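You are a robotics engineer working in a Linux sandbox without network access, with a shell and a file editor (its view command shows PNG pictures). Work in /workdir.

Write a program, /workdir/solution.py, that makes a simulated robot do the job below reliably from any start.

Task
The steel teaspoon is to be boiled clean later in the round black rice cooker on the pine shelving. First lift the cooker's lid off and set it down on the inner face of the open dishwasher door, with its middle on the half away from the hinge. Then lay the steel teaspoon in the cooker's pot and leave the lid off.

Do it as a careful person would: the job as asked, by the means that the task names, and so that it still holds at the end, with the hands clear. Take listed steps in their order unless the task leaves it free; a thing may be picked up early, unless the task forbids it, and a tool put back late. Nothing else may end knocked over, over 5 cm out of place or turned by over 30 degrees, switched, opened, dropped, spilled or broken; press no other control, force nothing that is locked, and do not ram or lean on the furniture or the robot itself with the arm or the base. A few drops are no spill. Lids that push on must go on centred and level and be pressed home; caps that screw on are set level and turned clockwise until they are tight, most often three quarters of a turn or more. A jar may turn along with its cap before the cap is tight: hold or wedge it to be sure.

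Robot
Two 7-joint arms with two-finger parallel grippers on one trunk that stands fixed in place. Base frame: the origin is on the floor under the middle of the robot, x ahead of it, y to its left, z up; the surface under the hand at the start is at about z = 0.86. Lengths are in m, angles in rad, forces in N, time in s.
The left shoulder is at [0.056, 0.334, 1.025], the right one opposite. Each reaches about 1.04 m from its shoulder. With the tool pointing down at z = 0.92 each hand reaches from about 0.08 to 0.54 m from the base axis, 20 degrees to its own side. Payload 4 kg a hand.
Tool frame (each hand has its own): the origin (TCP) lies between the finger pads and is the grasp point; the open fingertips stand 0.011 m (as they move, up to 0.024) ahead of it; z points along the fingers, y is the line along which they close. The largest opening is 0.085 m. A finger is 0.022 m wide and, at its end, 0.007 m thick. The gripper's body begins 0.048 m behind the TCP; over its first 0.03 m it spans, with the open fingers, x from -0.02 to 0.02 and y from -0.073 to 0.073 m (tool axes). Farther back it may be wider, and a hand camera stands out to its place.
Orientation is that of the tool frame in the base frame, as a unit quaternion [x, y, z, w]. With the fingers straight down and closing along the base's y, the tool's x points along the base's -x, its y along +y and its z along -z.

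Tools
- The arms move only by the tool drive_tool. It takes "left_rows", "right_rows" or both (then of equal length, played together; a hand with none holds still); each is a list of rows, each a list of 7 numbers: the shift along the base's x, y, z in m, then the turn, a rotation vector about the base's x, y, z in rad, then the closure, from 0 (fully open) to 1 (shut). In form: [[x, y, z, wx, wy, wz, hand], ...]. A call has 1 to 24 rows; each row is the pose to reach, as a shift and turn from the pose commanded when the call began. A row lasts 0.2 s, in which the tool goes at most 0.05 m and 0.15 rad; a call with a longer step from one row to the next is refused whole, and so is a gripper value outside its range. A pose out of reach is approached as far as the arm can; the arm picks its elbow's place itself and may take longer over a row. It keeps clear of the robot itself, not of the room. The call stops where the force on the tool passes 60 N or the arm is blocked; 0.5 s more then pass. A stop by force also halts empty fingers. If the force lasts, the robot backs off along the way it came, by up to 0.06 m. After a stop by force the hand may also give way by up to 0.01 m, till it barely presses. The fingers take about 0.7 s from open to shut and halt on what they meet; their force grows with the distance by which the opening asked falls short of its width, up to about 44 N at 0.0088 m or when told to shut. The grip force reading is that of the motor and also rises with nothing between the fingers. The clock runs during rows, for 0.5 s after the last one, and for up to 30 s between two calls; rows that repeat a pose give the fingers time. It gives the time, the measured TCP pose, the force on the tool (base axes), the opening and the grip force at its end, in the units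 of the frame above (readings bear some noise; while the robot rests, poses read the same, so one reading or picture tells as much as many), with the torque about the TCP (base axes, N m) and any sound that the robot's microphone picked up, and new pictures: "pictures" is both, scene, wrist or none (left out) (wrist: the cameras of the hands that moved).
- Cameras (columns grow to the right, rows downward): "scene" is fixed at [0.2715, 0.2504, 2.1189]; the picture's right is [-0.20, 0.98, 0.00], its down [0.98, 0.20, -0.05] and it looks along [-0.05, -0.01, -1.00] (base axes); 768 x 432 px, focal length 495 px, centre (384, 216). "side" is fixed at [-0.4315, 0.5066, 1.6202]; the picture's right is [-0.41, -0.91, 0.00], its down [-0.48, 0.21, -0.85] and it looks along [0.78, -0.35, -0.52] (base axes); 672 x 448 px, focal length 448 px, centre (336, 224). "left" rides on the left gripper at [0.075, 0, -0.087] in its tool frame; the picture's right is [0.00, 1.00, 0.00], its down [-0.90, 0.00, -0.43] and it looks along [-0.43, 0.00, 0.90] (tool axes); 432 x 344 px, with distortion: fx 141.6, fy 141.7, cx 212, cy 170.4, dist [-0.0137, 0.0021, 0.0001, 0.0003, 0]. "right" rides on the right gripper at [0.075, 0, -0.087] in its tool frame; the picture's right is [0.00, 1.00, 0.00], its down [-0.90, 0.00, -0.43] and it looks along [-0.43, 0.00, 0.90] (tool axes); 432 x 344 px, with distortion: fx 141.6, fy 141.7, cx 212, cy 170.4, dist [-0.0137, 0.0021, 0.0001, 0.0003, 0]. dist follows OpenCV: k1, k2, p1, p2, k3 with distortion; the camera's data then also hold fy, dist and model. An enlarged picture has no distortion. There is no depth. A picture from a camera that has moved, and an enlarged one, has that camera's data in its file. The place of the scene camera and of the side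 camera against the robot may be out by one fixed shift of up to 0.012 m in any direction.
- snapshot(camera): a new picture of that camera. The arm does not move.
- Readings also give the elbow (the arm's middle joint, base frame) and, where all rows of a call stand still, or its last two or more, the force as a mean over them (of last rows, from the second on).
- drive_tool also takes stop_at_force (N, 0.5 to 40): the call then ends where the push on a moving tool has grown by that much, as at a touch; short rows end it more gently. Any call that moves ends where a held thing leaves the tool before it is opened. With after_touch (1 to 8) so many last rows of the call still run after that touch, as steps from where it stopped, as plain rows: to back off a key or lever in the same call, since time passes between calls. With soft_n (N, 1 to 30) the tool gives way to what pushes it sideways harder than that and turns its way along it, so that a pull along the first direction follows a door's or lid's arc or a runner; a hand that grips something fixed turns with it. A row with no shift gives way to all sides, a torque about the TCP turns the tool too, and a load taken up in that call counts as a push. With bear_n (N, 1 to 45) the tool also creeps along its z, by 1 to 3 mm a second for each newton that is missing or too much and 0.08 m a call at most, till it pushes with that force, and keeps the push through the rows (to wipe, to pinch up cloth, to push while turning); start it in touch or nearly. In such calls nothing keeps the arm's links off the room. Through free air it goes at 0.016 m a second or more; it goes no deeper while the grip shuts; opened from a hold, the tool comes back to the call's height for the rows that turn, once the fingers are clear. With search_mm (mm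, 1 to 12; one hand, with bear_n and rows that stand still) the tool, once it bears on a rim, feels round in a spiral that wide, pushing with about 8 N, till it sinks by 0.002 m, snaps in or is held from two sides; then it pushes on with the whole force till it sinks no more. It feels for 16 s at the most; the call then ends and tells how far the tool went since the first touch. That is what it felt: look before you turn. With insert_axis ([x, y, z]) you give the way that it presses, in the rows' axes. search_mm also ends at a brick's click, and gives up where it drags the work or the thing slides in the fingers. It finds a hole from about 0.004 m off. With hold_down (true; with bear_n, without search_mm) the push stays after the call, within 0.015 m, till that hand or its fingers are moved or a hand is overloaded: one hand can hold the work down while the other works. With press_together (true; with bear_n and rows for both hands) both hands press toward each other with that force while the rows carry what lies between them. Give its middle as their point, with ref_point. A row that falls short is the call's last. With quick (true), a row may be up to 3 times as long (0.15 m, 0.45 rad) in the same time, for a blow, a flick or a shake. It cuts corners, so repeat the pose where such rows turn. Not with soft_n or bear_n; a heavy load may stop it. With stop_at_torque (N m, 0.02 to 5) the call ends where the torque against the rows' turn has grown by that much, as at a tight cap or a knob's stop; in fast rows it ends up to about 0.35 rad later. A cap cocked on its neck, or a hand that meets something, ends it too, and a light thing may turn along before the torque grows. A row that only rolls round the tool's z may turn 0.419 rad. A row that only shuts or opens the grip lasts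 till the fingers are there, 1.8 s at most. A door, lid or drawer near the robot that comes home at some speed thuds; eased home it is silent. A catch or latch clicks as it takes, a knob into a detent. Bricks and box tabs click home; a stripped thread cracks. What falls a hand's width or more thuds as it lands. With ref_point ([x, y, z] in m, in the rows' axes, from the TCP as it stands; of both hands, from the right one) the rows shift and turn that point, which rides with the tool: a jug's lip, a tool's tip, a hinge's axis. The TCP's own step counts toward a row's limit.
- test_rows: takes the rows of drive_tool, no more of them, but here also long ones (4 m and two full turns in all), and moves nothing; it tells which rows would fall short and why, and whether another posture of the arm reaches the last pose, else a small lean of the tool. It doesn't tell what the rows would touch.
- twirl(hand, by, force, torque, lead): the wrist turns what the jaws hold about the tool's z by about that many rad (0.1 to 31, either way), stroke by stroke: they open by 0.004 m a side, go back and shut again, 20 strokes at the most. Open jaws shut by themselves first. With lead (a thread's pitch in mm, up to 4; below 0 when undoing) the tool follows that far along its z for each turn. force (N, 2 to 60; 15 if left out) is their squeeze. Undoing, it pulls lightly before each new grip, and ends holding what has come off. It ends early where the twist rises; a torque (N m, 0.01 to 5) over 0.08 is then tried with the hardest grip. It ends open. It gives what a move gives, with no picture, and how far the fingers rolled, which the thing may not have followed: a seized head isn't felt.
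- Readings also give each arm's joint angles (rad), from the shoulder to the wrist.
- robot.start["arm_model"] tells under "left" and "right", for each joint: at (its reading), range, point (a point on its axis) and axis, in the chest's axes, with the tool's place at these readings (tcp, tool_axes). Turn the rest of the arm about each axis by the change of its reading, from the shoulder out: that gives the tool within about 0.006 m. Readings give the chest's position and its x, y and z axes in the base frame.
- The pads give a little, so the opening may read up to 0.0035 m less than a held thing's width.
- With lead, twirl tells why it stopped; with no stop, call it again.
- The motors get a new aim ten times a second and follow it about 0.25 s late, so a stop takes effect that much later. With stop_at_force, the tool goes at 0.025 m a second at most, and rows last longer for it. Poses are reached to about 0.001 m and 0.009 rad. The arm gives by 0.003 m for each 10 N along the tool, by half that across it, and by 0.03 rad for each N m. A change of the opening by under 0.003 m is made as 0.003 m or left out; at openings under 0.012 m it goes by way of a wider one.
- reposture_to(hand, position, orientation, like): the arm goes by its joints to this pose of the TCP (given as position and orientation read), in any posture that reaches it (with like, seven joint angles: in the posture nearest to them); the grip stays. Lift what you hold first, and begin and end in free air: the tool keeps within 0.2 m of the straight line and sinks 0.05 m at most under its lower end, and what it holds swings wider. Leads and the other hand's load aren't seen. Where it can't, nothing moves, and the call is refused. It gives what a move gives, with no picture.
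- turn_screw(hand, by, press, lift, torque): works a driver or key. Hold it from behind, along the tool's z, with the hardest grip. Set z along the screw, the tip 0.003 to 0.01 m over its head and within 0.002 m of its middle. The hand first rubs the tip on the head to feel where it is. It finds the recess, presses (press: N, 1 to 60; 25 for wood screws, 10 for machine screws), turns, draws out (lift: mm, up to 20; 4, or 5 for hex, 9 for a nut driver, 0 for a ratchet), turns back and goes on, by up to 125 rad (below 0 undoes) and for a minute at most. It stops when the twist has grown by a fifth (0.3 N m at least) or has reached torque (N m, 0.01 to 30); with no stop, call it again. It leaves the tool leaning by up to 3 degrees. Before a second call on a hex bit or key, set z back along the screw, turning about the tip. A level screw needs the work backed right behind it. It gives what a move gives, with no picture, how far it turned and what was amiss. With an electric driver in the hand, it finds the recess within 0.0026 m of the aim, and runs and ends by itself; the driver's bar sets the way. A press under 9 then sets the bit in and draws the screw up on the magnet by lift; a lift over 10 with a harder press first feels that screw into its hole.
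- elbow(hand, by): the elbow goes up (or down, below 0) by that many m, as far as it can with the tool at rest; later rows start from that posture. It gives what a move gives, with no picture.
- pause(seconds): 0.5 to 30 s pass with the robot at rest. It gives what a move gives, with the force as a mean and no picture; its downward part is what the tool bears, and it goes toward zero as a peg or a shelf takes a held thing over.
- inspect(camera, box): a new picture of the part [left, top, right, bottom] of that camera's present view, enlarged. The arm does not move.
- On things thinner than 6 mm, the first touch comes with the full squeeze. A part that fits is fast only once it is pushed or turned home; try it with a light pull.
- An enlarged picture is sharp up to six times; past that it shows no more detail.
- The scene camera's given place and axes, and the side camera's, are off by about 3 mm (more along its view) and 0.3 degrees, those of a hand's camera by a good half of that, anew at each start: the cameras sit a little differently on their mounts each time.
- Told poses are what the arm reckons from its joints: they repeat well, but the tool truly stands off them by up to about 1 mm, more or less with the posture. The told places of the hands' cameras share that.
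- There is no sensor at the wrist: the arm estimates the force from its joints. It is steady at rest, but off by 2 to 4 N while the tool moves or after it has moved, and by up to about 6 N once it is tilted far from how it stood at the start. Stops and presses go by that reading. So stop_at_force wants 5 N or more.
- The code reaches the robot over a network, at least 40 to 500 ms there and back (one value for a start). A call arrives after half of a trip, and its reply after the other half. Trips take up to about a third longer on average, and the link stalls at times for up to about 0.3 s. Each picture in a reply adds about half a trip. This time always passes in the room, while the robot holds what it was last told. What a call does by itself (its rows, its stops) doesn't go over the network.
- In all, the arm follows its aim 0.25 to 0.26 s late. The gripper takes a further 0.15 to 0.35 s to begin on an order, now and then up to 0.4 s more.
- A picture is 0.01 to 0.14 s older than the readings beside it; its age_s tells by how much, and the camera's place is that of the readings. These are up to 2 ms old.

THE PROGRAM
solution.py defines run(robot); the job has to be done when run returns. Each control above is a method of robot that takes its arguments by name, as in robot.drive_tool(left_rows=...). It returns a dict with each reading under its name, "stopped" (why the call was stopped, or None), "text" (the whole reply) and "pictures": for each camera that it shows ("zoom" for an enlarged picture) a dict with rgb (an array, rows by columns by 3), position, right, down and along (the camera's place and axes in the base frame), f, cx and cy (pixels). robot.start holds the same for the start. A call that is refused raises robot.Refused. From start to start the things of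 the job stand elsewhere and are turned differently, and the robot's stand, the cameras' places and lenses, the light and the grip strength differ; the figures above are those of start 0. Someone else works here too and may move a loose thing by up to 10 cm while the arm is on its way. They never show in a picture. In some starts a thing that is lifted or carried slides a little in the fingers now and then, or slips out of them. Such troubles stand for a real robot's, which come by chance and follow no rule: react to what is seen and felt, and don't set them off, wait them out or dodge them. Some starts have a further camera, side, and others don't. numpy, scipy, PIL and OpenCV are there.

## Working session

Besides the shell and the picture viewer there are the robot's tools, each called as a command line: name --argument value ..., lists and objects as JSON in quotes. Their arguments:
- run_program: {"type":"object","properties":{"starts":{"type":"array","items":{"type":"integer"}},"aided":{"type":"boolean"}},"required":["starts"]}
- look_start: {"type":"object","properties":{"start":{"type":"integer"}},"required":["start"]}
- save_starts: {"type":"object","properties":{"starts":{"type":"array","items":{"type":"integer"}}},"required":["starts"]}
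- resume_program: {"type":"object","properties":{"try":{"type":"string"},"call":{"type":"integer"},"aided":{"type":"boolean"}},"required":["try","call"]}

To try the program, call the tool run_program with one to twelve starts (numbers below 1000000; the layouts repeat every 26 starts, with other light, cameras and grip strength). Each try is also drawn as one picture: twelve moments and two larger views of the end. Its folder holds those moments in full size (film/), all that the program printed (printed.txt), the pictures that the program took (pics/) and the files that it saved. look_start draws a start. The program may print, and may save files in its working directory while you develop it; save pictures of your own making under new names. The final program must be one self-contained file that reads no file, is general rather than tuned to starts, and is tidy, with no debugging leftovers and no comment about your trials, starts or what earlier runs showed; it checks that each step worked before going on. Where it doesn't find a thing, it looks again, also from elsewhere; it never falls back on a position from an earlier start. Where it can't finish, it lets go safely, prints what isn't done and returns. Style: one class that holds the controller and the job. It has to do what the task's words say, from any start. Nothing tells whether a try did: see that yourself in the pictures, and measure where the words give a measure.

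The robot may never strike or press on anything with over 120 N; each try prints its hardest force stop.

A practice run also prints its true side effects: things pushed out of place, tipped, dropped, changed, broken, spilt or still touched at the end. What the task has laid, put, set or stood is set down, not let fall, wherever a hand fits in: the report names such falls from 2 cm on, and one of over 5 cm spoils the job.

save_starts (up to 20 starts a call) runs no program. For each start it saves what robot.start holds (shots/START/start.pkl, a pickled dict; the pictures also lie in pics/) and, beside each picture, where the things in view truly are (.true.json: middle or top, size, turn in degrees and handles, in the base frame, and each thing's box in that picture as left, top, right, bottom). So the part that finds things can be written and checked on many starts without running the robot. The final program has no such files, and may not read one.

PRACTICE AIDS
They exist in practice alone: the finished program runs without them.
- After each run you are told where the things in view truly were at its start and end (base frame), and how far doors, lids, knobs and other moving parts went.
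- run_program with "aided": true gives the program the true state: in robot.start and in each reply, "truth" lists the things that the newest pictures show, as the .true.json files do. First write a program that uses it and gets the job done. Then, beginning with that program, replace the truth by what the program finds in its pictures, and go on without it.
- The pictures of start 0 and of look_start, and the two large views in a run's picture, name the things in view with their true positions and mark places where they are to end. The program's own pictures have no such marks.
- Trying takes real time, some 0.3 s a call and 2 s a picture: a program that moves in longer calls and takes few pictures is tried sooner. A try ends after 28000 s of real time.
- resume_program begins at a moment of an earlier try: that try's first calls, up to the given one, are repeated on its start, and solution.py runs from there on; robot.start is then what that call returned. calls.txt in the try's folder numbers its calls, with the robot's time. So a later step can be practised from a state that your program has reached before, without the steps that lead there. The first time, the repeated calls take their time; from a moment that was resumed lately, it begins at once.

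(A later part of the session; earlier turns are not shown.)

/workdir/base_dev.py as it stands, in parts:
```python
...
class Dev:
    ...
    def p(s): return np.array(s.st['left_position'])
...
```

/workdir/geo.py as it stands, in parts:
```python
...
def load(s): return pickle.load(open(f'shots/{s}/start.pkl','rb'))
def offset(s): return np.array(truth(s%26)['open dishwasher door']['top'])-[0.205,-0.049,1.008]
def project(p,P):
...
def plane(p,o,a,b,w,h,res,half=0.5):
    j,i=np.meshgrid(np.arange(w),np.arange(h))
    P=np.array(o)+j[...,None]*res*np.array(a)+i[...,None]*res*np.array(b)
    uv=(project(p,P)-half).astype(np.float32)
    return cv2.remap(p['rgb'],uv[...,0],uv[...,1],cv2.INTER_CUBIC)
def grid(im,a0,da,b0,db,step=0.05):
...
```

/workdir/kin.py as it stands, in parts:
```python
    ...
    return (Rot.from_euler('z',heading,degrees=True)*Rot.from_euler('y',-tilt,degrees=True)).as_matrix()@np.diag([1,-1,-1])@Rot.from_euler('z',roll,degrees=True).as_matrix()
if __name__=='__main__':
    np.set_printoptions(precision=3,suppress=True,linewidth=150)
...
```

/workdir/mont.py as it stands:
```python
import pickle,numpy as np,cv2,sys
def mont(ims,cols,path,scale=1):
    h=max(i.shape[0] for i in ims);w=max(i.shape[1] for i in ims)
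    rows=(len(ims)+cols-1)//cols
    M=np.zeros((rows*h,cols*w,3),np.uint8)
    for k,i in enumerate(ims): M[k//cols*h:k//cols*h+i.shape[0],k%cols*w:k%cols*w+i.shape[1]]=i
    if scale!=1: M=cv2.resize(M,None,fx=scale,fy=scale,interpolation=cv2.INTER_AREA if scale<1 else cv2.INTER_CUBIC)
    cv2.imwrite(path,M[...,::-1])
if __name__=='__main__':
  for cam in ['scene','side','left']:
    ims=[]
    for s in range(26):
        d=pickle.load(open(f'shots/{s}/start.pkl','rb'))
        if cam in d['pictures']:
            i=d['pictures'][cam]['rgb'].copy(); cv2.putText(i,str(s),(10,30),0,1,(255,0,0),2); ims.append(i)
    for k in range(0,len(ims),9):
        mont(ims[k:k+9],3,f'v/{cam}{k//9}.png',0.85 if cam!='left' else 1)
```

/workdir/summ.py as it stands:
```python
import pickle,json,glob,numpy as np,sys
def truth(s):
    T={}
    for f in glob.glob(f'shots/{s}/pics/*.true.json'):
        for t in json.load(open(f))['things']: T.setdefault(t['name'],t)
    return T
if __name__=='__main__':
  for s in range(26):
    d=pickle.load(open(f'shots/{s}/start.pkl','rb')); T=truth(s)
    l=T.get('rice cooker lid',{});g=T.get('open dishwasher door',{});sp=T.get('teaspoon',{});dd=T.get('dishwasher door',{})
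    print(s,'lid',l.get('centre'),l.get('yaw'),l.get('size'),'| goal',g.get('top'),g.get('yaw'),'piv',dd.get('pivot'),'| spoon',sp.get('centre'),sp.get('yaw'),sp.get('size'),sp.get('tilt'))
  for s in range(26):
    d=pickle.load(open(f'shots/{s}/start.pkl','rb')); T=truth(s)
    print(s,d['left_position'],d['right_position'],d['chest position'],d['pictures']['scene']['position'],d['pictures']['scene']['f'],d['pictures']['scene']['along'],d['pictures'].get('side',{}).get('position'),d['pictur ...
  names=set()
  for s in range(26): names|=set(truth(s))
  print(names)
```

run_program --starts '[28,30,33,44,45,47,49,50]' --aided true

```text
start 28: the program ran to its end; ended at 22 s after 11 calls; force stops 0; side effects: none; picture: runs/007_start28/film.png
truly, at the start (base frame, m): rice cooker lid middle [0.633, 0.395, 1.01], turned -90.0 degrees; open dishwasher door top [0.205, -0.049, 1.008], turned 0.0 degrees; teaspoon middle [0.33, 0.589, 1.085], turned 169.0 degrees; towel roll middle [0.566, -0.27, 1.051]; vinegar mister button middle [0.653, -0.38, 0.981], slid to -0.0 (shut 0.0, open 0.004); vinegar mister cap middle [0.653, -0.38, 0.978], turned -70.0 degrees; wooden scrubbing brush middle [0.49, -0.52, 0.907], turned 0.0 degrees; sugar jar middle [0.517, 0.312, 1.511], turned -90.0 degrees; dishwasher door middle [0.281, -0.05, 0.987], turned to 89.0 degrees (shut 0.0, open 89.0); sump cover middle [0.535, -0.077, 0.987], turned 0.0 degrees; rice jar middle [0.506, 0.442, 1.509], turned -90.0 degrees; water mister cap middle [0.684, -0.429, 0.978], turned -70.0 degrees; vinegar mister middle [0.653, -0.38, 0.915], turned -70.0 degrees; lid middle [0.48, -0.172, 0.812], turned 0.0 degrees; tub light button middle [0.479, -0.034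, 1.336], slid to -0.0 (shut 0.0, open 0.002); rice jar clip middle [0.45, 0.442, 1.582], turned to -0.0 degrees (shut 0.0, open 80.0)
truly, at the end (base frame, m): rice cooker lid middle [0.633, 0.395, 1.01], turned -90.0 degrees; open dishwasher door top [0.205, -0.049, 1.008], turned 0.0 degrees; teaspoon middle [0.33, 0.589, 1.085], turned 169.0 degrees; towel roll middle [0.566, -0.27, 1.051]; potted plant middle [0.024, 0.609, 1.185], turned 0.0 degrees; vinegar mister cap middle [0.653, -0.38, 0.978], turned -70.0 degrees; wooden scrubbing brush middle [0.49, -0.52, 0.907], turned 0.0 degrees; dishwasher door middle [0.281, -0.05, 0.987], turned to 89.0 degrees (shut 0.0, open 89.0); sump cover middle [0.535, -0.077, 0.987], turned 0.0 degrees; water mister button middle [0.684, -0.429, 0.981], slid to -0.0 (shut 0.0, open 0.004); water mister cap middle [0.684, -0.429, 0.978], turned -70.0 degrees; vinegar mister middle [0.653, -0.38, 0.915], turned -70.0 degrees; lid middle [0.48, -0.172, 0.812], turned 0.0 degrees; tub light button middle [0.479, -0.034, 1.336], slid to -0.0 (shut 0.0, open 0.002); rice jar middle [0.506, 0.442, 1.509], turned -90.0 degrees; water tank middle [0.527, -0.049, 0.905], slid to 0.0 (shut 0.0, open 0.2)
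truly, parts that move: vinegar mister button slides from 0 (shut) to 4 (open) mm: -0 at the start, -0 to -0 on the way, -0 at the end; dishwasher door turns from 0 (shut) to 89 (open) degrees: 89 at the start, 89 to 89 on the way, 89 at the end; tub light button slides from 0 (shut) to 2 (open) mm: -0 at the start, -0 to -0 on the way, -0 at the end; rice jar clip turns from 0 (shut) to 80 (open) degrees: -0 at the start, -0 to -0 on the way, -0 at the end; rice cooker heat dial turns from 210 (shut) to 0 (open) degrees: 210 at the start, 210 to 210 on the way, 210 at the end; water tank slides from 0 (shut) to 200 (open) mm: 0 at the start, 0 to 0 on the way, 0 at the end; water mister button slides from 0 (shut) to 4 (open) mm: -0 at the start, -0 to -0 on the way, -0 at the end

start 30: the program ran to its end; ended at 19 s after 11 calls; force stops 0; side effects: none; picture: runs/007_start30/film.png
truly, at the start (base frame, m): rice cooker lid middle [0.596, 0.381, 1.01], turned -78.0 degrees; open dishwasher door top [0.205, -0.049, 1.008], turned 0.0 degrees; teaspoon middle [0.28, 0.705, 1.085], turned -79.0 degrees; towel roll middle [0.566, -0.27, 1.051]; vinegar mister button middle [0.653, -0.38, 0.981], slid to -0.0 (shut 0.0, open 0.004); vinegar mister cap middle [0.653, -0.38, 0.978], turned -70.0 degrees; wooden scrubbing brush middle [0.49, -0.52, 0.907], turned 0.0 degrees; sugar jar middle [0.517, 0.312, 1.511], turned -90.0 degrees; dishwasher door middle [0.281, -0.05, 0.987], turned to 89.0 degrees (shut 0.0, open 89.0); sump cover middle [0.535, -0.077, 0.987], turned 0.0 degrees; rice jar middle [0.506, 0.442, 1.509], turned -90.0 degrees; water mister button middle [0.684, -0.429, 0.981], slid to -0.0 (shut 0.0, open 0.004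); water mister cap middle [0.684, -0.429, 0.978], turned -70.0 degrees; vinegar mister middle [0.653, -0.38, 0.915], turned -70.0 degrees; sugar jar clip middle [0.452, 0.312, 1.585], turned to -0.0 degrees (shut 0.0, open 80.0); rice jar clip middle [0.45, 0.442, 1.582], turned to -0.0 degrees (shut 0.0, open 80.0)
truly, at the end (base frame, m): rice cooker lid middle [0.596, 0.381, 1.01], turned -78.0 degrees; open dishwasher door top [0.205, -0.049, 1.008], turned 0.0 degrees; teaspoon middle [0.28, 0.705, 1.085], turned -79.0 degrees; towel roll middle [0.566, -0.27, 1.051]; potted plant middle [0.024, 0.609, 1.185], turned 0.0 degrees; vinegar mister button middle [0.653, -0.38, 0.981], slid to -0.0 (shut 0.0, open 0.004); vinegar mister cap middle [0.653, -0.38, 0.978], turned -70.0 degrees; wooden scrubbing brush middle [0.49, -0.52, 0.907], turned 0.0 degrees; dishwasher door middle [0.281, -0.05, 0.987], turned to 89.0 degrees (shut 0.0, open 89.0); sump cover middle [0.535, -0.077, 0.987], turned 0.0 degrees; water mister cap middle [0.684, -0.429, 0.978], turned -70.0 degrees; vinegar mister middle [0.653, -0.38, 0.915], turned -70.0 degrees; rice jar middle [0.506, 0.442, 1.509], turned -90.0 degrees; water tank middle [0.527, -0.049, 0.905], slid to 0.0 (shut 0.0, open 0.2); water mister middle [0.684, -0.429, 0.915], turned -70.0 degrees; sesame jar middle [0.532, -0.232, 1.544], turned -90.0 degrees
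truly, parts that move: vinegar mister button slides from 0 (shut) to 4 (open) mm: -0 at the start, -0 to -0 on the way, -0 at the end; dishwasher door turns from 0 (shut) to 89 (open) degrees: 89 at the start, 89 to 89 on the way, 89 at the end; water mister button slides from 0 (shut) to 4 (open) mm: -0 at the start, -0 to -0 on the way, -0 at the end; sugar jar clip turns from 0 (shut) to 80 (open) degrees: -0 at the start, -0 to -0 on the way, -0 at the end; rice jar clip turns from 0 (shut) to 80 (open) degrees: -0 at the start, -0 to -0 on the way, -0 at the end; water tank slides from 0 (shut) to 200 (open) mm: 0 at the start, 0 to 0 on the way, 0 at the end; rice cooker heat dial turns from 210 (shut) to 0 (open) degrees: 210 at the start, 210 to 210 on the way, 210 at the end; turmeric jar lid turns from 0 (shut) to 150 (open) degrees: -0 at the start, -0 to -0 on the way, -0 at the end

start 33: the program ran to its end; ended at 21 s after 11 calls; force stops 0; side effects: none; picture: runs/007_start33/film.png
truly, at the start (base frame, m): rice cooker lid middle [0.613, 0.452, 1.01], turned 50.0 degrees; open dishwasher door top [0.205, 0.001, 1.008], turned 0.0 degrees; teaspoon middle [0.341, 0.645, 1.085], turned 150.0 degrees; towel roll middle [0.566, -0.22, 1.051]; sugar jar middle [0.517, 0.362, 1.511], turned -90.0 degrees; wooden scrubbing brush middle [0.49, -0.47, 0.907], turned 0.0 degrees; vinegar mister button middle [0.653, -0.33, 0.981], slid to -0.0 (shut 0.0, open 0.004); vinegar mister cap middle [0.653, -0.33, 0.978], turned -70.0 degrees; rice jar middle [0.506, 0.492, 1.509], turned -90.0 degrees; lentils jar middle [0.533, 0.202, 1.526], turned -88.0 degrees; water mister button middle [0.684, -0.379, 0.981], slid to -0.0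 (shut 0.0, open 0.004); water mister cap middle [0.684, -0.379, 0.978], turned -70.0 degrees; sugar jar clip middle [0.452, 0.362, 1.585], turned to -0.0 degrees (shut 0.0, open 80.0); soap mister cap middle [0.7, -0.322, 0.978], turned -70.0 degrees; vinegar mister middle [0.653, -0.33, 0.915], turned -70.0 degrees; rice jar clip middle [0.45, 0.492, 1.582], turned to -0.0 degrees (shut 0.0, open 80.0)
truly, at the end (base frame, m): rice cooker lid middle [0.613, 0.452, 1.01], turned 50.0 degrees; open dishwasher door top [0.205, 0.001, 1.008], turned 0.0 degrees; teaspoon middle [0.341, 0.645, 1.085], turned 150.0 degrees; towel roll middle [0.566, -0.22, 1.051]; potted plant middle [0.024, 0.659, 1.185], turned 0.0 degrees; wooden scrubbing brush middle [0.49, -0.47, 0.907], turned 0.0 degrees; vinegar mister button middle [0.653, -0.33, 0.981], slid to -0.0 (shut 0.0, open 0.004); vinegar mister cap middle [0.653, -0.33, 0.978], turned -70.0 degrees; water mister button middle [0.684, -0.379, 0.981], slid to -0.0 (shut 0.0, open 0.004); water mister cap middle [0.684, -0.379, 0.978], turned -70.0 degrees; soap mister cap middle [0.7, -0.322, 0.978], turned -70.0 degrees; vinegar mister middle [0.653, -0.33, 0.915], turned -70.0 degrees; sump cover middle [0.535, -0.027, 0.987], turned 0.0 degrees; dishwasher door middle [0.281, 0.0, 0.987], turned to 89.0 degrees (shut 0.0, open 89.0); rice jar middle [0.506, 0.492, 1.509], turned -90.0 degrees; water mister middle [0.684, -0.379, 0.915], turned -70.0 degrees
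truly, parts that move: vinegar mister button slides from 0 (shut) to 4 (open) mm: -0 at the start, -0 to -0 on the way, -0 at the end; water mister button slides from 0 (shut) to 4 (open) mm: -0 at the start, -0 to -0 on the way, -0 at the end; sugar jar clip turns from 0 (shut) to 80 (open) degrees: -0 at the start, -0 to -0 on the way, -0 at the end; rice jar clip turns from 0 (shut) to 80 (open) degrees: -0 at the start, -0 to -0 on the way, -0 at the end; dishwasher door turns from 0 (shut) to 89 (open) degrees: 89 at the start, 89 to 89 on the way, 89 at the end; tub light button slides from 0 (shut) to 2 (open) mm: -0 at the start, -0 to -0 on the way, -0 at the end; rice cooker heat dial turns from 210 (shut) to 0 (open) degrees: 210 at the start, 210 to 210 on the way, 210 at the end

start 44: the program ran to its end; ended at 21 s after 11 calls; force stops 0; side effects: none; picture: runs/007_start44/film.png
truly, at the start (base frame, m): rice cooker lid middle [0.606, 0.429, 1.01], turned -12.0 degrees; open dishwasher door top [0.205, -0.049, 1.008], turned 0.0 degrees; teaspoon middle [0.316, 0.712, 1.085], turned 131.0 degrees; towel roll middle [0.566, -0.27, 1.051]; vinegar mister button middle [0.653, -0.38, 0.981], slid to -0.0 (shut 0.0, open 0.004); vinegar mister cap middle [0.653, -0.38, 0.978], turned -70.0 degrees; wooden scrubbing brush middle [0.49, -0.52, 0.907], turned 0.0 degrees; dishwasher door middle [0.281, -0.05, 0.987], turned to 89.0 degrees (shut 0.0, open 89.0); sump cover middle [0.535, -0.077, 0.987], turned 0.0 degrees; sugar jar middle [0.517, 0.312, 1.511], turned -90.0 degrees; rice jar middle [0.506, 0.442, 1.509], turned -90.0 degrees; water mister button middle [0.684, -0.429, 0.981], slid to -0.0 (shut 0.0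, open 0.004); potted plant middle [0.024, 0.609, 1.185], turned 0.0 degrees; water mister cap middle [0.684, -0.429, 0.978], turned -70.0 degrees; vinegar mister middle [0.653, -0.38, 0.915], turned -70.0 degrees; lid middle [0.48, -0.172, 0.812], turned 0.0 degrees
truly, at the end (base frame, m): rice cooker lid middle [0.606, 0.429, 1.01], turned -12.0 degrees; open dishwasher door top [0.205, -0.049, 1.008], turned 0.0 degrees; teaspoon middle [0.316, 0.712, 1.085], turned 131.0 degrees; towel roll middle [0.566, -0.27, 1.051]; potted plant middle [0.024, 0.609, 1.185], turned 0.0 degrees; vinegar mister cap middle [0.653, -0.38, 0.978], turned -70.0 degrees; wooden scrubbing brush middle [0.49, -0.52, 0.907], turned 0.0 degrees; dishwasher door middle [0.281, -0.05, 0.987], turned to 89.0 degrees (shut 0.0, open 89.0); sump cover middle [0.535, -0.077, 0.987], turned 0.0 degrees; water mister button middle [0.684, -0.429, 0.981], slid to -0.0 (shut 0.0, open 0.004); water mister cap middle [0.684, -0.429, 0.978], turned -70.0 degrees; vinegar mister middle [0.653, -0.38, 0.915], turned -70.0 degrees; lid middle [0.48, -0.172, 0.812], turned 0.0 degrees; tub light button middle [0.479, -0.034, 1.336], slid to -0.0 (shut 0.0, open 0.002); rice jar middle [0.506, 0.442, 1.509], turned -90.0 degrees; water tank middle [0.527, -0.049, 0.905], slid to 0.0 (shut 0.0, open 0.2)
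truly, parts that move: vinegar mister button slides from 0 (shut) to 4 (open) mm: -0 at the start, -0 to -0 on the way, -0 at the end; dishwasher door turns from 0 (shut) to 89 (open) degrees: 89 at the start, 89 to 89 on the way, 89 at the end; water mister button slides from 0 (shut) to 4 (open) mm: -0 at the start, -0 to -0 on the way, -0 at the end; tub light button slides from 0 (shut) to 2 (open) mm: -0 at the start, -0 to -0 on the way, -0 at the end; rice cooker heat dial turns from 210 (shut) to 0 (open) degrees: 210 at the start, 210 to 210 on the way, 210 at the end; turmeric jar lid turns from 0 (shut) to 150 (open) degrees: -0 at the start, -0 to -0 on the way, -0 at the end; water tank slides from 0 (shut) to 200 (open) mm: 0 at the start, 0 to 0 on the way, 0 at the end

start 45: the program ran to its end; ended at 21 s after 11 calls; force stops 0; side effects: none; picture: runs/007_start45/film.png
truly, at the start (base frame, m): rice cooker lid middle [0.653, 0.337, 1.01], turned 39.0 degrees; open dishwasher door top [0.255, 0.001, 1.008], turned 0.0 degrees; teaspoon middle [0.341, 0.65, 1.085], turned 42.0 degrees; towel roll middle [0.616, -0.22, 1.051]; wooden scrubbing brush middle [0.54, -0.47, 0.907], turned 0.0 degrees; sugar jar middle [0.567, 0.362, 1.511], turned -90.0 degrees; vinegar mister cap middle [0.703, -0.33, 0.978], turned -70.0 degrees; dishwasher door middle [0.331, 0.0, 0.987], turned to 89.0 degrees (shut 0.0, open 89.0); rice jar middle [0.556, 0.492, 1.509], turned -90.0 degrees; lentils jar middle [0.583, 0.202, 1.526], turned -88.0 degrees; water mister cap middle [0.734, -0.379, 0.978], turned -70.0 degrees; sump cover middle [0.585, -0.027, 0.987], turned 0.0 degrees; vinegar mister middle [0.703, -0.33, 0.915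], turned -70.0 degrees; potted plant middle [0.074, 0.659, 1.185], turned 0.0 degrees; lid middle [0.53, -0.122, 0.812], turned 0.0 degrees; tub light button middle [0.529, 0.016, 1.336], slid to -0.0 (shut 0.0, open 0.002)
truly, at the end (base frame, m): rice cooker lid middle [0.653, 0.337, 1.01], turned 39.0 degrees; open dishwasher door top [0.255, 0.001, 1.008], turned 0.0 degrees; teaspoon middle [0.341, 0.65, 1.085], turned 42.0 degrees; potted plant middle [0.074, 0.659, 1.185], turned 0.0 degrees; towel roll middle [0.616, -0.22, 1.051]; wooden scrubbing brush middle [0.54, -0.47, 0.907], turned 0.0 degrees; vinegar mister cap middle [0.703, -0.33, 0.978], turned -70.0 degrees; dishwasher door middle [0.331, 0.0, 0.987], turned to 89.0 degrees (shut 0.0, open 89.0); rice jar middle [0.556, 0.492, 1.509], turned -90.0 degrees; water mister cap middle [0.734, -0.379, 0.978], turned -70.0 degrees; sump cover middle [0.585, -0.027, 0.987], turned 0.0 degrees; vinegar mister middle [0.703, -0.33, 0.915], turned -70.0 degrees; lid middle [0.53, -0.122, 0.812], turned 0.0 degrees; sugar jar middle [0.567, 0.362, 1.511], turned -90.0 degrees; water mister middle [0.734, -0.379, 0.915], turned -70.0 degrees; tub light button middle [0.529, 0.016, 1.336], slid to -0.0 (shut 0.0, open 0.002)
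truly, parts that move: dishwasher door turns from 0 (shut) to 89 (open) degrees: 89 at the start, 89 to 89 on the way, 89 at the end; tub light button slides from 0 (shut) to 2 (open) mm: -0 at the start, -0 to -0 on the way, -0 at the end; buckwheat jar clip turns from 0 (shut) to 80 (open) degrees: -0 at the start, -0 to -0 on the way, -0 at the end; turmeric jar lid turns from 0 (shut) to 150 (open) degrees: -0 at the start, -0 to -0 on the way, -0 at the end; rice cooker heat dial turns from 210 (shut) to 0 (open) degrees: 210 at the start, 210 to 210 on the way, 210 at the end; turmeric jar clip turns from 0 (shut) to 80 (open) degrees: -0 at the start, -0 to -0 on the way, -0 at the end; herbs jar lid turns from 0 (shut) to 150 (open) degrees: -0 at the start, -0 to -0 on the way, -0 at the end

start 47: the program ran to its end; ended at 20 s after 11 calls; force stops 0; side effects: none; picture: runs/007_start47/film.png
truly, at the start (base frame, m): rice cooker lid middle [0.559, 0.422, 1.01], turned -8.0 degrees; open dishwasher door top [0.205, -0.049, 1.008], turned 0.0 degrees; teaspoon middle [0.335, 0.702, 1.085], turned 146.0 degrees; towel roll middle [0.566, -0.27, 1.051]; sugar jar middle [0.517, 0.312, 1.511], turned -90.0 degrees; vinegar mister button middle [0.653, -0.38, 0.981], slid to -0.0 (shut 0.0, open 0.004); vinegar mister cap middle [0.653, -0.38, 0.978], turned -70.0 degrees; wooden scrubbing brush middle [0.49, -0.52, 0.907], turned 0.0 degrees; dishwasher door middle [0.281, -0.05, 0.987], turned to 89.0 degrees (shut 0.0, open 89.0); sump cover middle [0.535, -0.077, 0.987], turned 0.0 degrees; rice jar middle [0.506, 0.442, 1.509], turned -90.0 degrees; water mister cap middle [0.684, -0.429, 0.978], turned -70.0 degrees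; vinegar mister middle [0.653, -0.38, 0.915], turned -70.0 degrees; sugar jar clip middle [0.452, 0.312, 1.585], turned to -0.0 degrees (shut 0.0, open 80.0); rice jar clip middle [0.45, 0.442, 1.582], turned to -0.0 degrees (shut 0.0, open 80.0); tub light button middle [0.479, -0.034, 1.336], slid to -0.0 (shut 0.0, open 0.002)
truly, at the end (base frame, m): rice cooker lid middle [0.559, 0.422, 1.01], turned -8.0 degrees; open dishwasher door top [0.205, -0.049, 1.008], turned 0.0 degrees; teaspoon middle [0.335, 0.702, 1.085], turned 146.0 degrees; towel roll middle [0.566, -0.27, 1.051]; potted plant middle [0.024, 0.609, 1.185], turned 0.0 degrees; vinegar mister button middle [0.653, -0.38, 0.981], slid to -0.0 (shut 0.0, open 0.004); vinegar mister cap middle [0.653, -0.38, 0.978], turned -70.0 degrees; wooden scrubbing brush middle [0.49, -0.52, 0.907], turned 0.0 degrees; dishwasher door middle [0.281, -0.05, 0.987], turned to 89.0 degrees (shut 0.0, open 89.0); sump cover middle [0.535, -0.077, 0.987], turned 0.0 degrees; water mister button middle [0.684, -0.429, 0.981], slid to -0.0 (shut 0.0, open 0.004); water mister cap middle [0.684, -0.429, 0.978], turned -70.0 degrees; vinegar mister middle [0.653, -0.38, 0.915], turned -70.0 degrees; tub light button middle [0.479, -0.034, 1.336], slid to -0.0 (shut 0.0, open 0.002); rice jar middle [0.506, 0.442, 1.509], turned -90.0 degrees; water tank middle [0.527, -0.049, 0.905], slid to 0.0 (shut 0.0, open 0.2)
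truly, parts that move: vinegar mister button slides from 0 (shut) to 4 (open) mm: -0 at the start, -0 to -0 on the way, -0 at the end; dishwasher door turns from 0 (shut) to 89 (open) degrees: 89 at the start, 89 to 89 on the way, 89 at the end; sugar jar clip turns from 0 (shut) to 80 (open) degrees: -0 at the start, -0 to -0 on the way, -0 at the end; rice jar clip turns from 0 (shut) to 80 (open) degrees: -0 at the start, -0 to -0 on the way, -0 at the end; tub light button slides from 0 (shut) to 2 (open) mm: -0 at the start, -0 to -0 on the way, -0 at the end; water tank slides from 0 (shut) to 200 (open) mm: 0 at the start, 0 to 0 on the way, 0 at the end; rice cooker heat dial turns from 210 (shut) to 0 (open) degrees: 210 at the start, 210 to 210 on the way, 210 at the end; turmeric jar clip turns from 0 (shut) to 80 (open) degrees: -0 at the start, -0 to -0 on the way, -0 at the end

start 49: the program ran to its end; ended at 21 s after 11 calls; force stops 0; side effects: none; picture: runs/007_start49/film.png
truly, at the start (base frame, m): rice cooker lid middle [0.629, 0.413, 1.01], turned 134.0 degrees; open dishwasher door top [0.205, 0.001, 1.008], turned 0.0 degrees; teaspoon middle [0.346, 0.742, 1.085], turned 111.0 degrees; towel roll middle [0.566, -0.22, 1.051]; wooden scrubbing brush middle [0.49, -0.47, 0.907], turned 0.0 degrees; sugar jar middle [0.517, 0.362, 1.511], turned -90.0 degrees; vinegar mister button middle [0.653, -0.33, 0.981], slid to -0.0 (shut 0.0, open 0.004); vinegar mister cap middle [0.653, -0.33, 0.978], turned -70.0 degrees; water mister button middle [0.684, -0.379, 0.981], slid to -0.0 (shut 0.0, open 0.004); water mister cap middle [0.684, -0.379, 0.978], turned -70.0 degrees; rice jar middle [0.506, 0.492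, 1.509], turned -90.0 degrees; lentils jar middle [0.533, 0.202, 1.526], turned -88.0 degrees; soap mister button middle [0.7, -0.322, 0.981], slid to -0.0 (shut 0.0, open 0.004); soap mister cap middle [0.7, -0.322, 0.978], turned -70.0 degrees; vinegar mister middle [0.653, -0.33, 0.915], turned -70.0 degrees; sugar jar clip middle [0.452, 0.362, 1.585], turned to -0.0 degrees (shut 0.0, open 80.0)
truly, at the end (base frame, m): rice cooker lid middle [0.629, 0.413, 1.01], turned 134.0 degrees; open dishwasher door top [0.205, 0.001, 1.008], turned 0.0 degrees; teaspoon middle [0.346, 0.742, 1.085], turned 111.0 degrees; towel roll middle [0.566, -0.22, 1.051]; potted plant middle [0.024, 0.659, 1.185], turned 0.0 degrees; wooden scrubbing brush middle [0.49, -0.47, 0.907], turned 0.0 degrees; vinegar mister button middle [0.653, -0.33, 0.981], slid to -0.0 (shut 0.0, open 0.004); vinegar mister cap middle [0.653, -0.33, 0.978], turned -70.0 degrees; water mister button middle [0.684, -0.379, 0.981], slid to -0.0 (shut 0.0, open 0.004); water mister cap middle [0.684, -0.379, 0.978], turned -70.0 degrees; soap mister cap middle [0.7, -0.322, 0.978], turned -70.0 degrees; vinegar mister middle [0.653, -0.33, 0.915], turned -70.0 degrees; sump cover middle [0.535, -0.027, 0.987], turned 0.0 degrees; dishwasher door middle [0.281, 0.0, 0.987], turned to 89.0 degrees (shut 0.0, open 89.0); rice jar middle [0.506, 0.492, 1.509], turned -90.0 degrees; water mister middle [0.684, -0.379, 0.915], turned -70.0 degrees
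truly, parts that move: vinegar mister button slides from 0 (shut) to 4 (open) mm: -0 at the start, -0 to -0 on the way, -0 at the end; water mister button slides from 0 (shut) to 4 (open) mm: -0 at the start, -0 to -0 on the way, -0 at the end; soap mister button slides from 0 (shut) to 4 (open) mm: -0 at the start, -0 to -0 on the way, -0 at the end; sugar jar clip turns from 0 (shut) to 80 (open) degrees: -0 at the start, -0 to -0 on the way, -0 at the end; dishwasher door turns from 0 (shut) to 89 (open) degrees: 89 at the start, 89 to 89 on the way, 89 at the end; tub light button slides from 0 (shut) to 2 (open) mm: -0 at the start, -0 to -0 on the way, -0 at the end; turmeric jar lid turns from 0 (shut) to 150 (open) degrees: -0 at the start, -0 to -0 on the way, -0 at the end; herbs jar lid turns from 0 (shut) to 150 (open) degrees: -0 at the start, -0 to -0 on the way, -0 at the end

start 50: the program ran to its end; ended at 24 s after 11 calls; force stops 0; side effects: none; picture: runs/007_start50/film.png
truly, at the start (base frame, m): rice cooker lid middle [0.835, 0.421, 1.01], turned -91.0 degrees; open dishwasher door top [0.355, 0.001, 1.008], turned 0.0 degrees; teaspoon middle [0.412, 0.658, 1.085], turned 112.0 degrees; potted plant middle [0.174, 0.659, 1.185], turned 0.0 degrees; dishwasher door middle [0.431, 0.0, 0.987], turned to 89.0 degrees (shut 0.0, open 89.0); towel roll middle [0.716, -0.22, 1.051]; wooden scrubbing brush middle [0.64, -0.47, 0.907], turned 0.0 degrees
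truly, at the end (base frame, m): rice cooker lid middle [0.835, 0.421, 1.01], turned -91.0 degrees; open dishwasher door top [0.355, 0.001, 1.008], turned 0.0 degrees; teaspoon middle [0.412, 0.658, 1.085], turned 112.0 degrees; potted plant middle [0.174, 0.659, 1.185], turned 0.0 degrees; dishwasher door middle [0.431, 0.0, 0.987], turned to 89.0 degrees (shut 0.0, open 89.0); towel roll middle [0.716, -0.22, 1.051]; wooden scrubbing brush middle [0.64, -0.47, 0.907], turned 0.0 degrees; rice jar middle [0.656, 0.492, 1.509], turned -90.0 degrees; sugar jar middle [0.667, 0.362, 1.511], turned -90.0 degrees
truly, parts that move: dishwasher door turns from 0 (shut) to 89 (open) degrees: 89 at the start, 89 to 89 on the way, 89 at the end; tub light button slides from 0 (shut) to 2 (open) mm: -0 at the start, -0 to -0 on the way, -0 at the end; water tank slides from 0 (shut) to 200 (open) mm: 0 at the start, 0 to 0 on the way, 0 at the end; rice cooker heat dial turns from 210 (shut) to 0 (open) degrees: 210 at the start, 210 to 210 on the way, 210 at the end; turmeric jar lid turns from 0 (shut) to 150 (open) degrees: -0 at the start, -0 to -0 on the way, -0 at the end
```

```bash
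cd /workdir; python3 -c "
from geo import *
import glob
V={int(f.split('start')[1].split('/')[0]):pickle.load(open(f,'rb')) for f in sorted(glob.glob('runs/007_*/views.pkl'))}
ims=[v['sill']['rgb'] for v in V.values()]+[v['lid']['rgb'] for v in list(V.values())[::2]]
mont(ims,4,'v/a.png')
r=0.0007
ims=[grid(plane(V[s][k],offset(s)+[0.53,0.16,1.008],[0,-1,0],[-1,0,0],600,650,r),0.16,-r,0.53,-r,0.02) for s,k in [(30,'door'),(50,'home')]]
mont(ims,2,'v/b.png')
"
```

```text
(no output)
```

View /workdir/v/a.png

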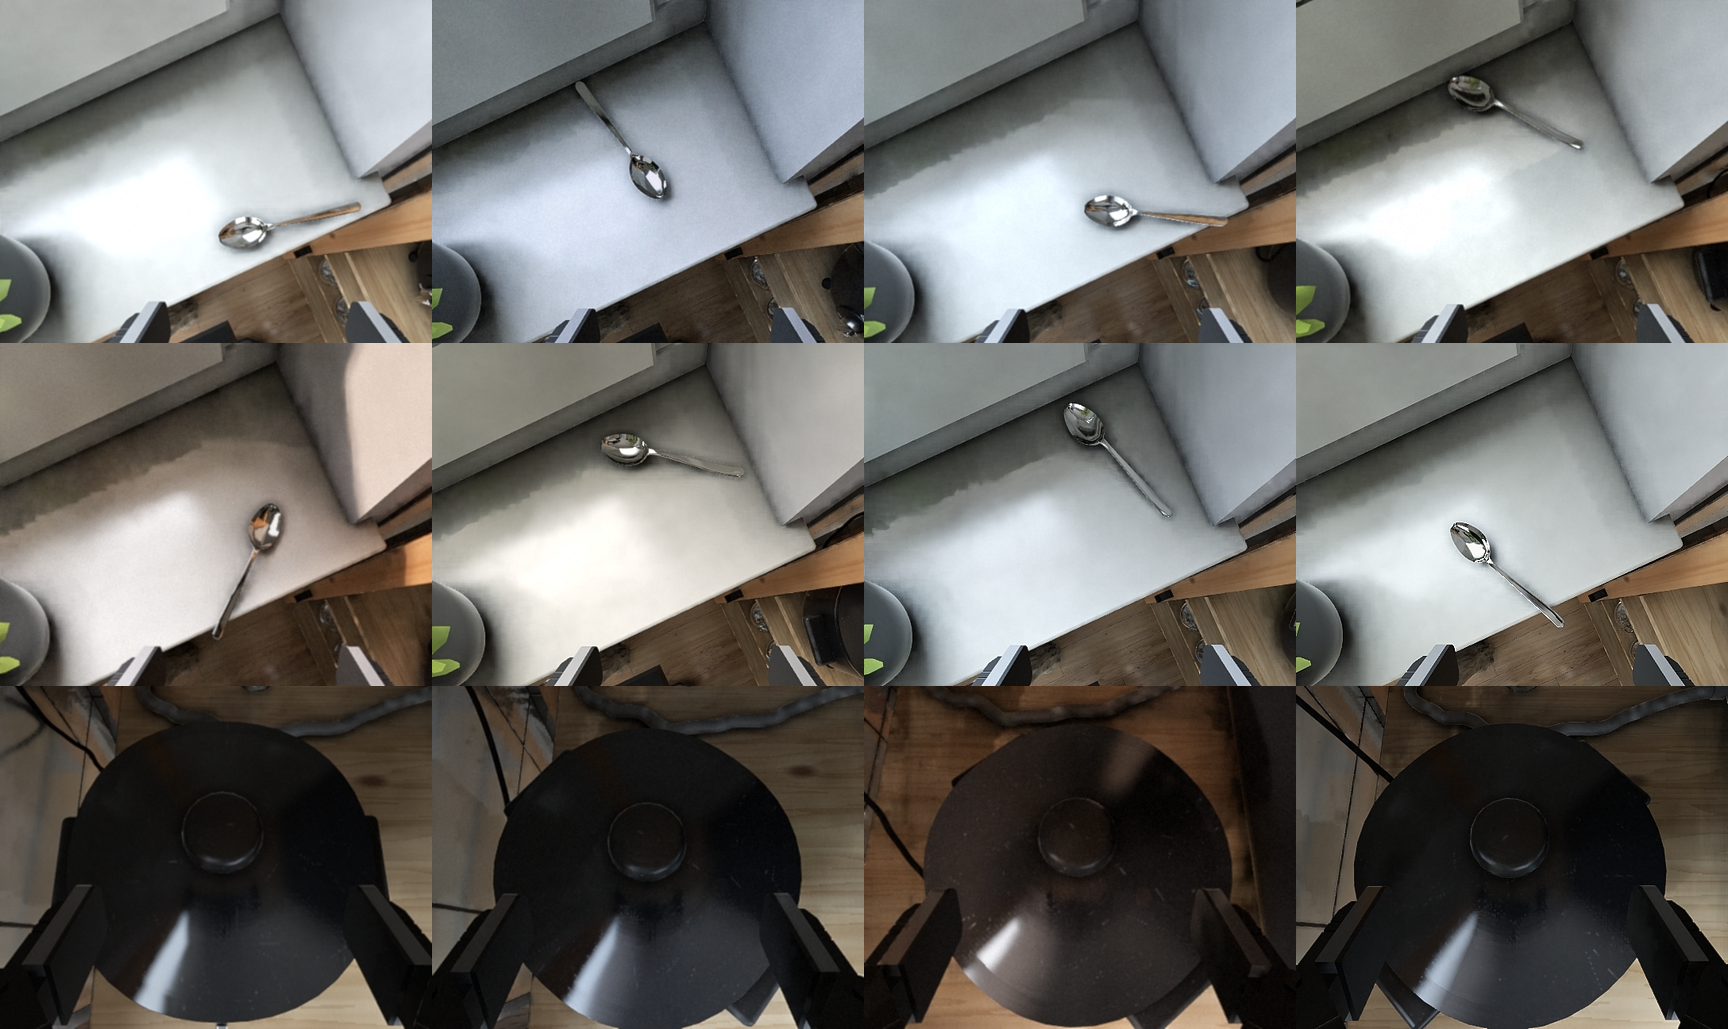

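View /workdir/v/b.png

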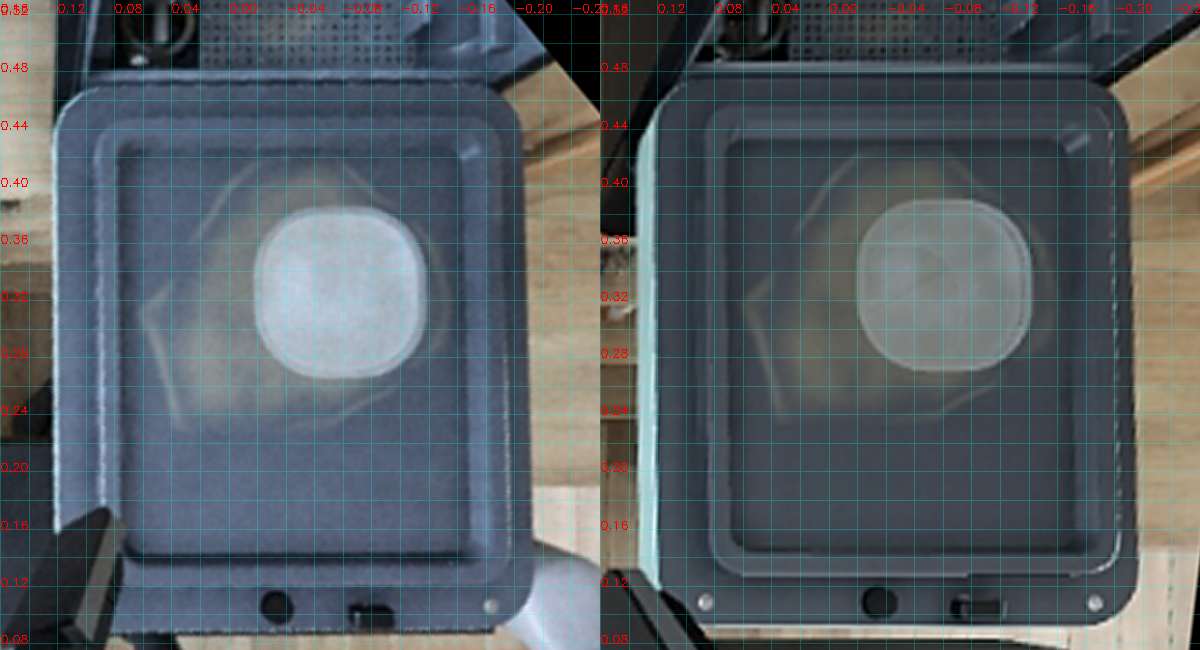

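```bash
cd /workdir; cat > per.py <<'E'
import numpy as np,cv2
from scipy.optimize import minimize
from scipy.ndimage import map_coordinates
from scipy.spatial.transform import Rotation
from geo import *
import glob
V={int(f.split('start')[1].split('/')[0]):pickle.load(open(f,'rb')) for f in sorted(glob.glob('runs/007_*/views.pkl'))}
def edges(rgb,sigma=1.0):
    tone=cv2.GaussianBlur(np.log(rgb.astype(np.float32)+20),(0,0),sigma)
    gx=cv2.Sobel(tone,-1,1,0)/8;gy=cv2.Sobel(tone,-1,0,1)/8
    d=((gx+1j*gy)**2).mean(2);m=np.sqrt(np.abs(d)).astype(np.float32)
    w=np.tanh(0.7*m/(cv2.GaussianBlur(m,(0,0),4*sigma)+np.median(m)+1e-3))
    return d/(m*m+1e-12)*w
def rrect(cx,cy,hx,hy,r,z,step=0.004):
    a=np.linspace(0,np.pi/2,12)
    P=np.vstack([np.c_[cx+sx*(hx-r)+r*np.cos(a+k*np.pi/2),cy+sy*(hy-r)+r*np.sin(a+k*np.pi/2)] for k,(sx,sy) in enumerate([(1,1),(-1,1),(-1,-1),(1,-1)])])
    return resample(np.c_[np.vstack([P,P[:1]]),np.full(len(P)+1,z)],step)
def resample(P,step):
    s=np.r_[0,np.cumsum(np.linalg.norm(np.diff(P,axis=0),axis=1))];t=np.linspace(0,s[-1],step if step>1 else int(s[-1]/step))
    return np.array([np.interp(t,s,c) for c in P.T]).T
def score(p,P):
    if 'e' not in p:p['e']=edges(p['rgb'])
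    uv=project(p,P)-0.5;t=np.diff(uv,axis=0)@[1,1j];m=(uv[1:]+uv[:-1])/2
    f=map_coordinates(p['e'],m.T[::-1],order=1)
    return -(f*np.conj(t*t)/np.abs(t*t)).real.mean()
def opt(f,x0,st):
    r=minimize(lambda x:-f(x),x0,method='Nelder-Mead',options=dict(initial_simplex=np.vstack([x0,x0+np.diag(st)]),xatol=1e-5,fatol=1e-5,maxfev=1500));return r.x,-r.fun
if __name__=='__main__':
    np.set_printoptions(precision=4,suppress=True,linewidth=150)
    def door(x,o):
        P=rrect(*x,step=200);P[:,2]-=0.0175*(P[:,0]-0.281);return P+o
    for n,x0 in [('outer',[0.281,-0.048,0.19,0.165,0.035,1.006]),('ridge out',[0.287,-0.048,0.162,0.143,0.025,1.008]),('ridge in',[0.285,-0.048,0.145,0.123,0.012,1.006]),('window',[0.327,-0.079,0.06,0.06,0.045,1.004]),('vent',[0.107,-0.035,0.012,0.012,0.0119,1.009])]:
        print(n,*opt(lambda x:np.mean([score(v[k],door(x,offset(s))) for s,v in V.items() for k in('home','door')]),np.array(x0),[0.002]*6))
    for n,x0 in [('rim',[0,0,0.099,0.986]),('knob',[0,0,0.0215,1.034])]:
        print(n,*opt(lambda x:np.mean([score(v[k],rrect(*(v['truth']['rice cooker lid']['centre'][:2]+x[:2]),x[2],x[2],x[2],x[3],100)) for s,v in V.items() for k in('shelf','lid')]),np.array(x0),[0.001]*4))
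    def place(P,t):
        return P@Rotation.from_euler('z',t['yaw'],degrees=True).as_matrix().T+[*t['centre'][:2],1.078]
    def bowl(x):
        a=np.linspace(-2.9,2.9,50);return np.c_[x[0]+x[1]*np.cos(a),x[2]*np.sin(a)*(1-x[5]*np.cos(a)),x[3]+x[4]*np.cos(a)]
    W=[v for v in V.values() if v['truth']['teaspoon']['tilt']==0]
    print(*opt(lambda x:np.mean([score(v[k],place(bowl(x),v['truth']['teaspoon'])) for v in W for k in('sill','home')]),np.array([0.047,0.0225,0.0143,0.009,0,0]),[0.001]*5+[0.05]))
    def hand(x,sg):
        return resample(np.c_[[-0.066,-0.04,-0.015,0.005,0.022],sg*(np.array([0.0043,0.0039,0.003,0.0024,0.002])+x[5]),x[:5]],40)
    for z0 in ([0.004,0.008,0.012,0.012,0.01],[0.012,0.012,0.012,0.012,0.01]):
      print(*opt(lambda x:np.mean([score(v[k],place(hand(x,sg),v['truth']['teaspoon'])) for v in W for k in('sill','sill','home') for sg in(1,-1)]),np.array(z0+[0]),[0.002]*5+[0.0003]))
E
time python3 per.py
```

```text
outer [ 0.2847 -0.0441  0.195   0.1653  0.0423  1.0083] 0.46445831634235635
ridge out [ 0.2867 -0.0433  0.1607  0.1344  0.026   1.0131] 0.41131208091357063
ridge in [ 0.2893 -0.0464  0.143   0.12    0.0152  1.0088] 0.5147498004536275
window [ 0.3271 -0.0809  0.0603  0.0601  0.0481  1.0075] 0.7116417183003223
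vent [ 0.1109 -0.0319  0.0115  0.0118  0.0107  1.0106] 0.41106699194471824
rim [ 0.0018 -0.0002  0.1029  0.9833] 0.3411925720275808
knob [-0.0005 -0.      0.0207  1.0326] 0.33834388009816296
[ 0.0484  0.0256  0.0175  0.0082 -0.0024  0.1172] 0.3057317539958651
[-0.0031 -0.0005  0.0062  0.0098  0.0094  0.0001] 0.39809933723413654
[-0.0005  0.0003  0.0075  0.0136  0.0088 -0.0006] 0.39021237414345256
real	0m18.283s
user	0m17.556s
sys	0m0.540s
```

```bash
cd /workdir; python3 - <<'E'
import re
s=open('per.py').read()
a=s.index('def edges');b=s.index('def rrect')
s=s[:a]+'''def edges(rgb,sigma=1.0):
    tone=np.log(rgb.astype(np.float32)+20)
    tone=cv2.GaussianBlur(tone,(0,0),sigma)
    gx=cv2.Sobel(tone,-1,1,0)/8;gy=cv2.Sobel(tone,-1,0,1)/8
    d=((gx+1j*gy)**2).mean(2);m=np.sqrt(np.abs(d)).astype(np.float32)
    n=np.exp(0.5j*np.angle(d))*2*sigma
    v,u=np.indices(m.shape)
    side=[map_coordinates(m,[v+k*n.imag,u+k*n.real],order=1,mode='nearest') for k in(1,-1)]
    crest=np.maximum(m-(side[0]+side[1])/2,0)
    w=crest/(0.5*m+0.7*np.median(m)+1e-3)
    return d/(m*m+1e-12)*np.minimum(w,1.2)
'''+s[b:]
open('per.py','w').write(s)
E
python3 per.py; python3 -c "
from per import *
ims=[]
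for s,k in [(47,'sill'),(49,'sill'),(33,'lid'),(50,'home'),(44,'shelf'),(30,'door')]:
    e=edges(V[s][k]['rgb']);ims.append(cv2.cvtColor(np.dstack([(np.angle(e)%(2*np.pi))*90/np.pi,np.full(e.shape,160),np.clip(abs(e)*255,0,255)]).astype(np.uint8),cv2.COLOR_HSV2RGB))
mont(ims,3,'v/a.png')
"
```

```text
outer [ 0.2807 -0.0456  0.1943  0.1665  0.0419  1.0064] 0.3924641810525262
ridge out [ 0.2866 -0.0486  0.1598  0.1401  0.0246  1.0158] 0.41171073245096645
ridge in [ 0.284  -0.046   0.147   0.1198  0.011   1.0097] 0.4782235339705173
window [ 0.3274 -0.0828  0.0607  0.0611  0.0491  1.0048] 0.6197409035996966
vent [ 0.1092 -0.0332  0.0114  0.0113  0.011   1.0079] 0.40337927178068056
rim [ 0.0017 -0.0007  0.1027  0.9838] 0.28132443753667924
knob [-0.0001  0.0007  0.0207  1.0323] 0.2779519984382608
[0.047  0.02   0.0126 0.0088 0.0012 0.0767] 0.2613574639925686
[-0.0018 -0.0032  0.0056  0.0089  0.0093  0.0005] 0.3322564443277817
[ 0.0131  0.0134  0.0091  0.0139  0.0089 -0.001 ] 0.23108084330384568
```

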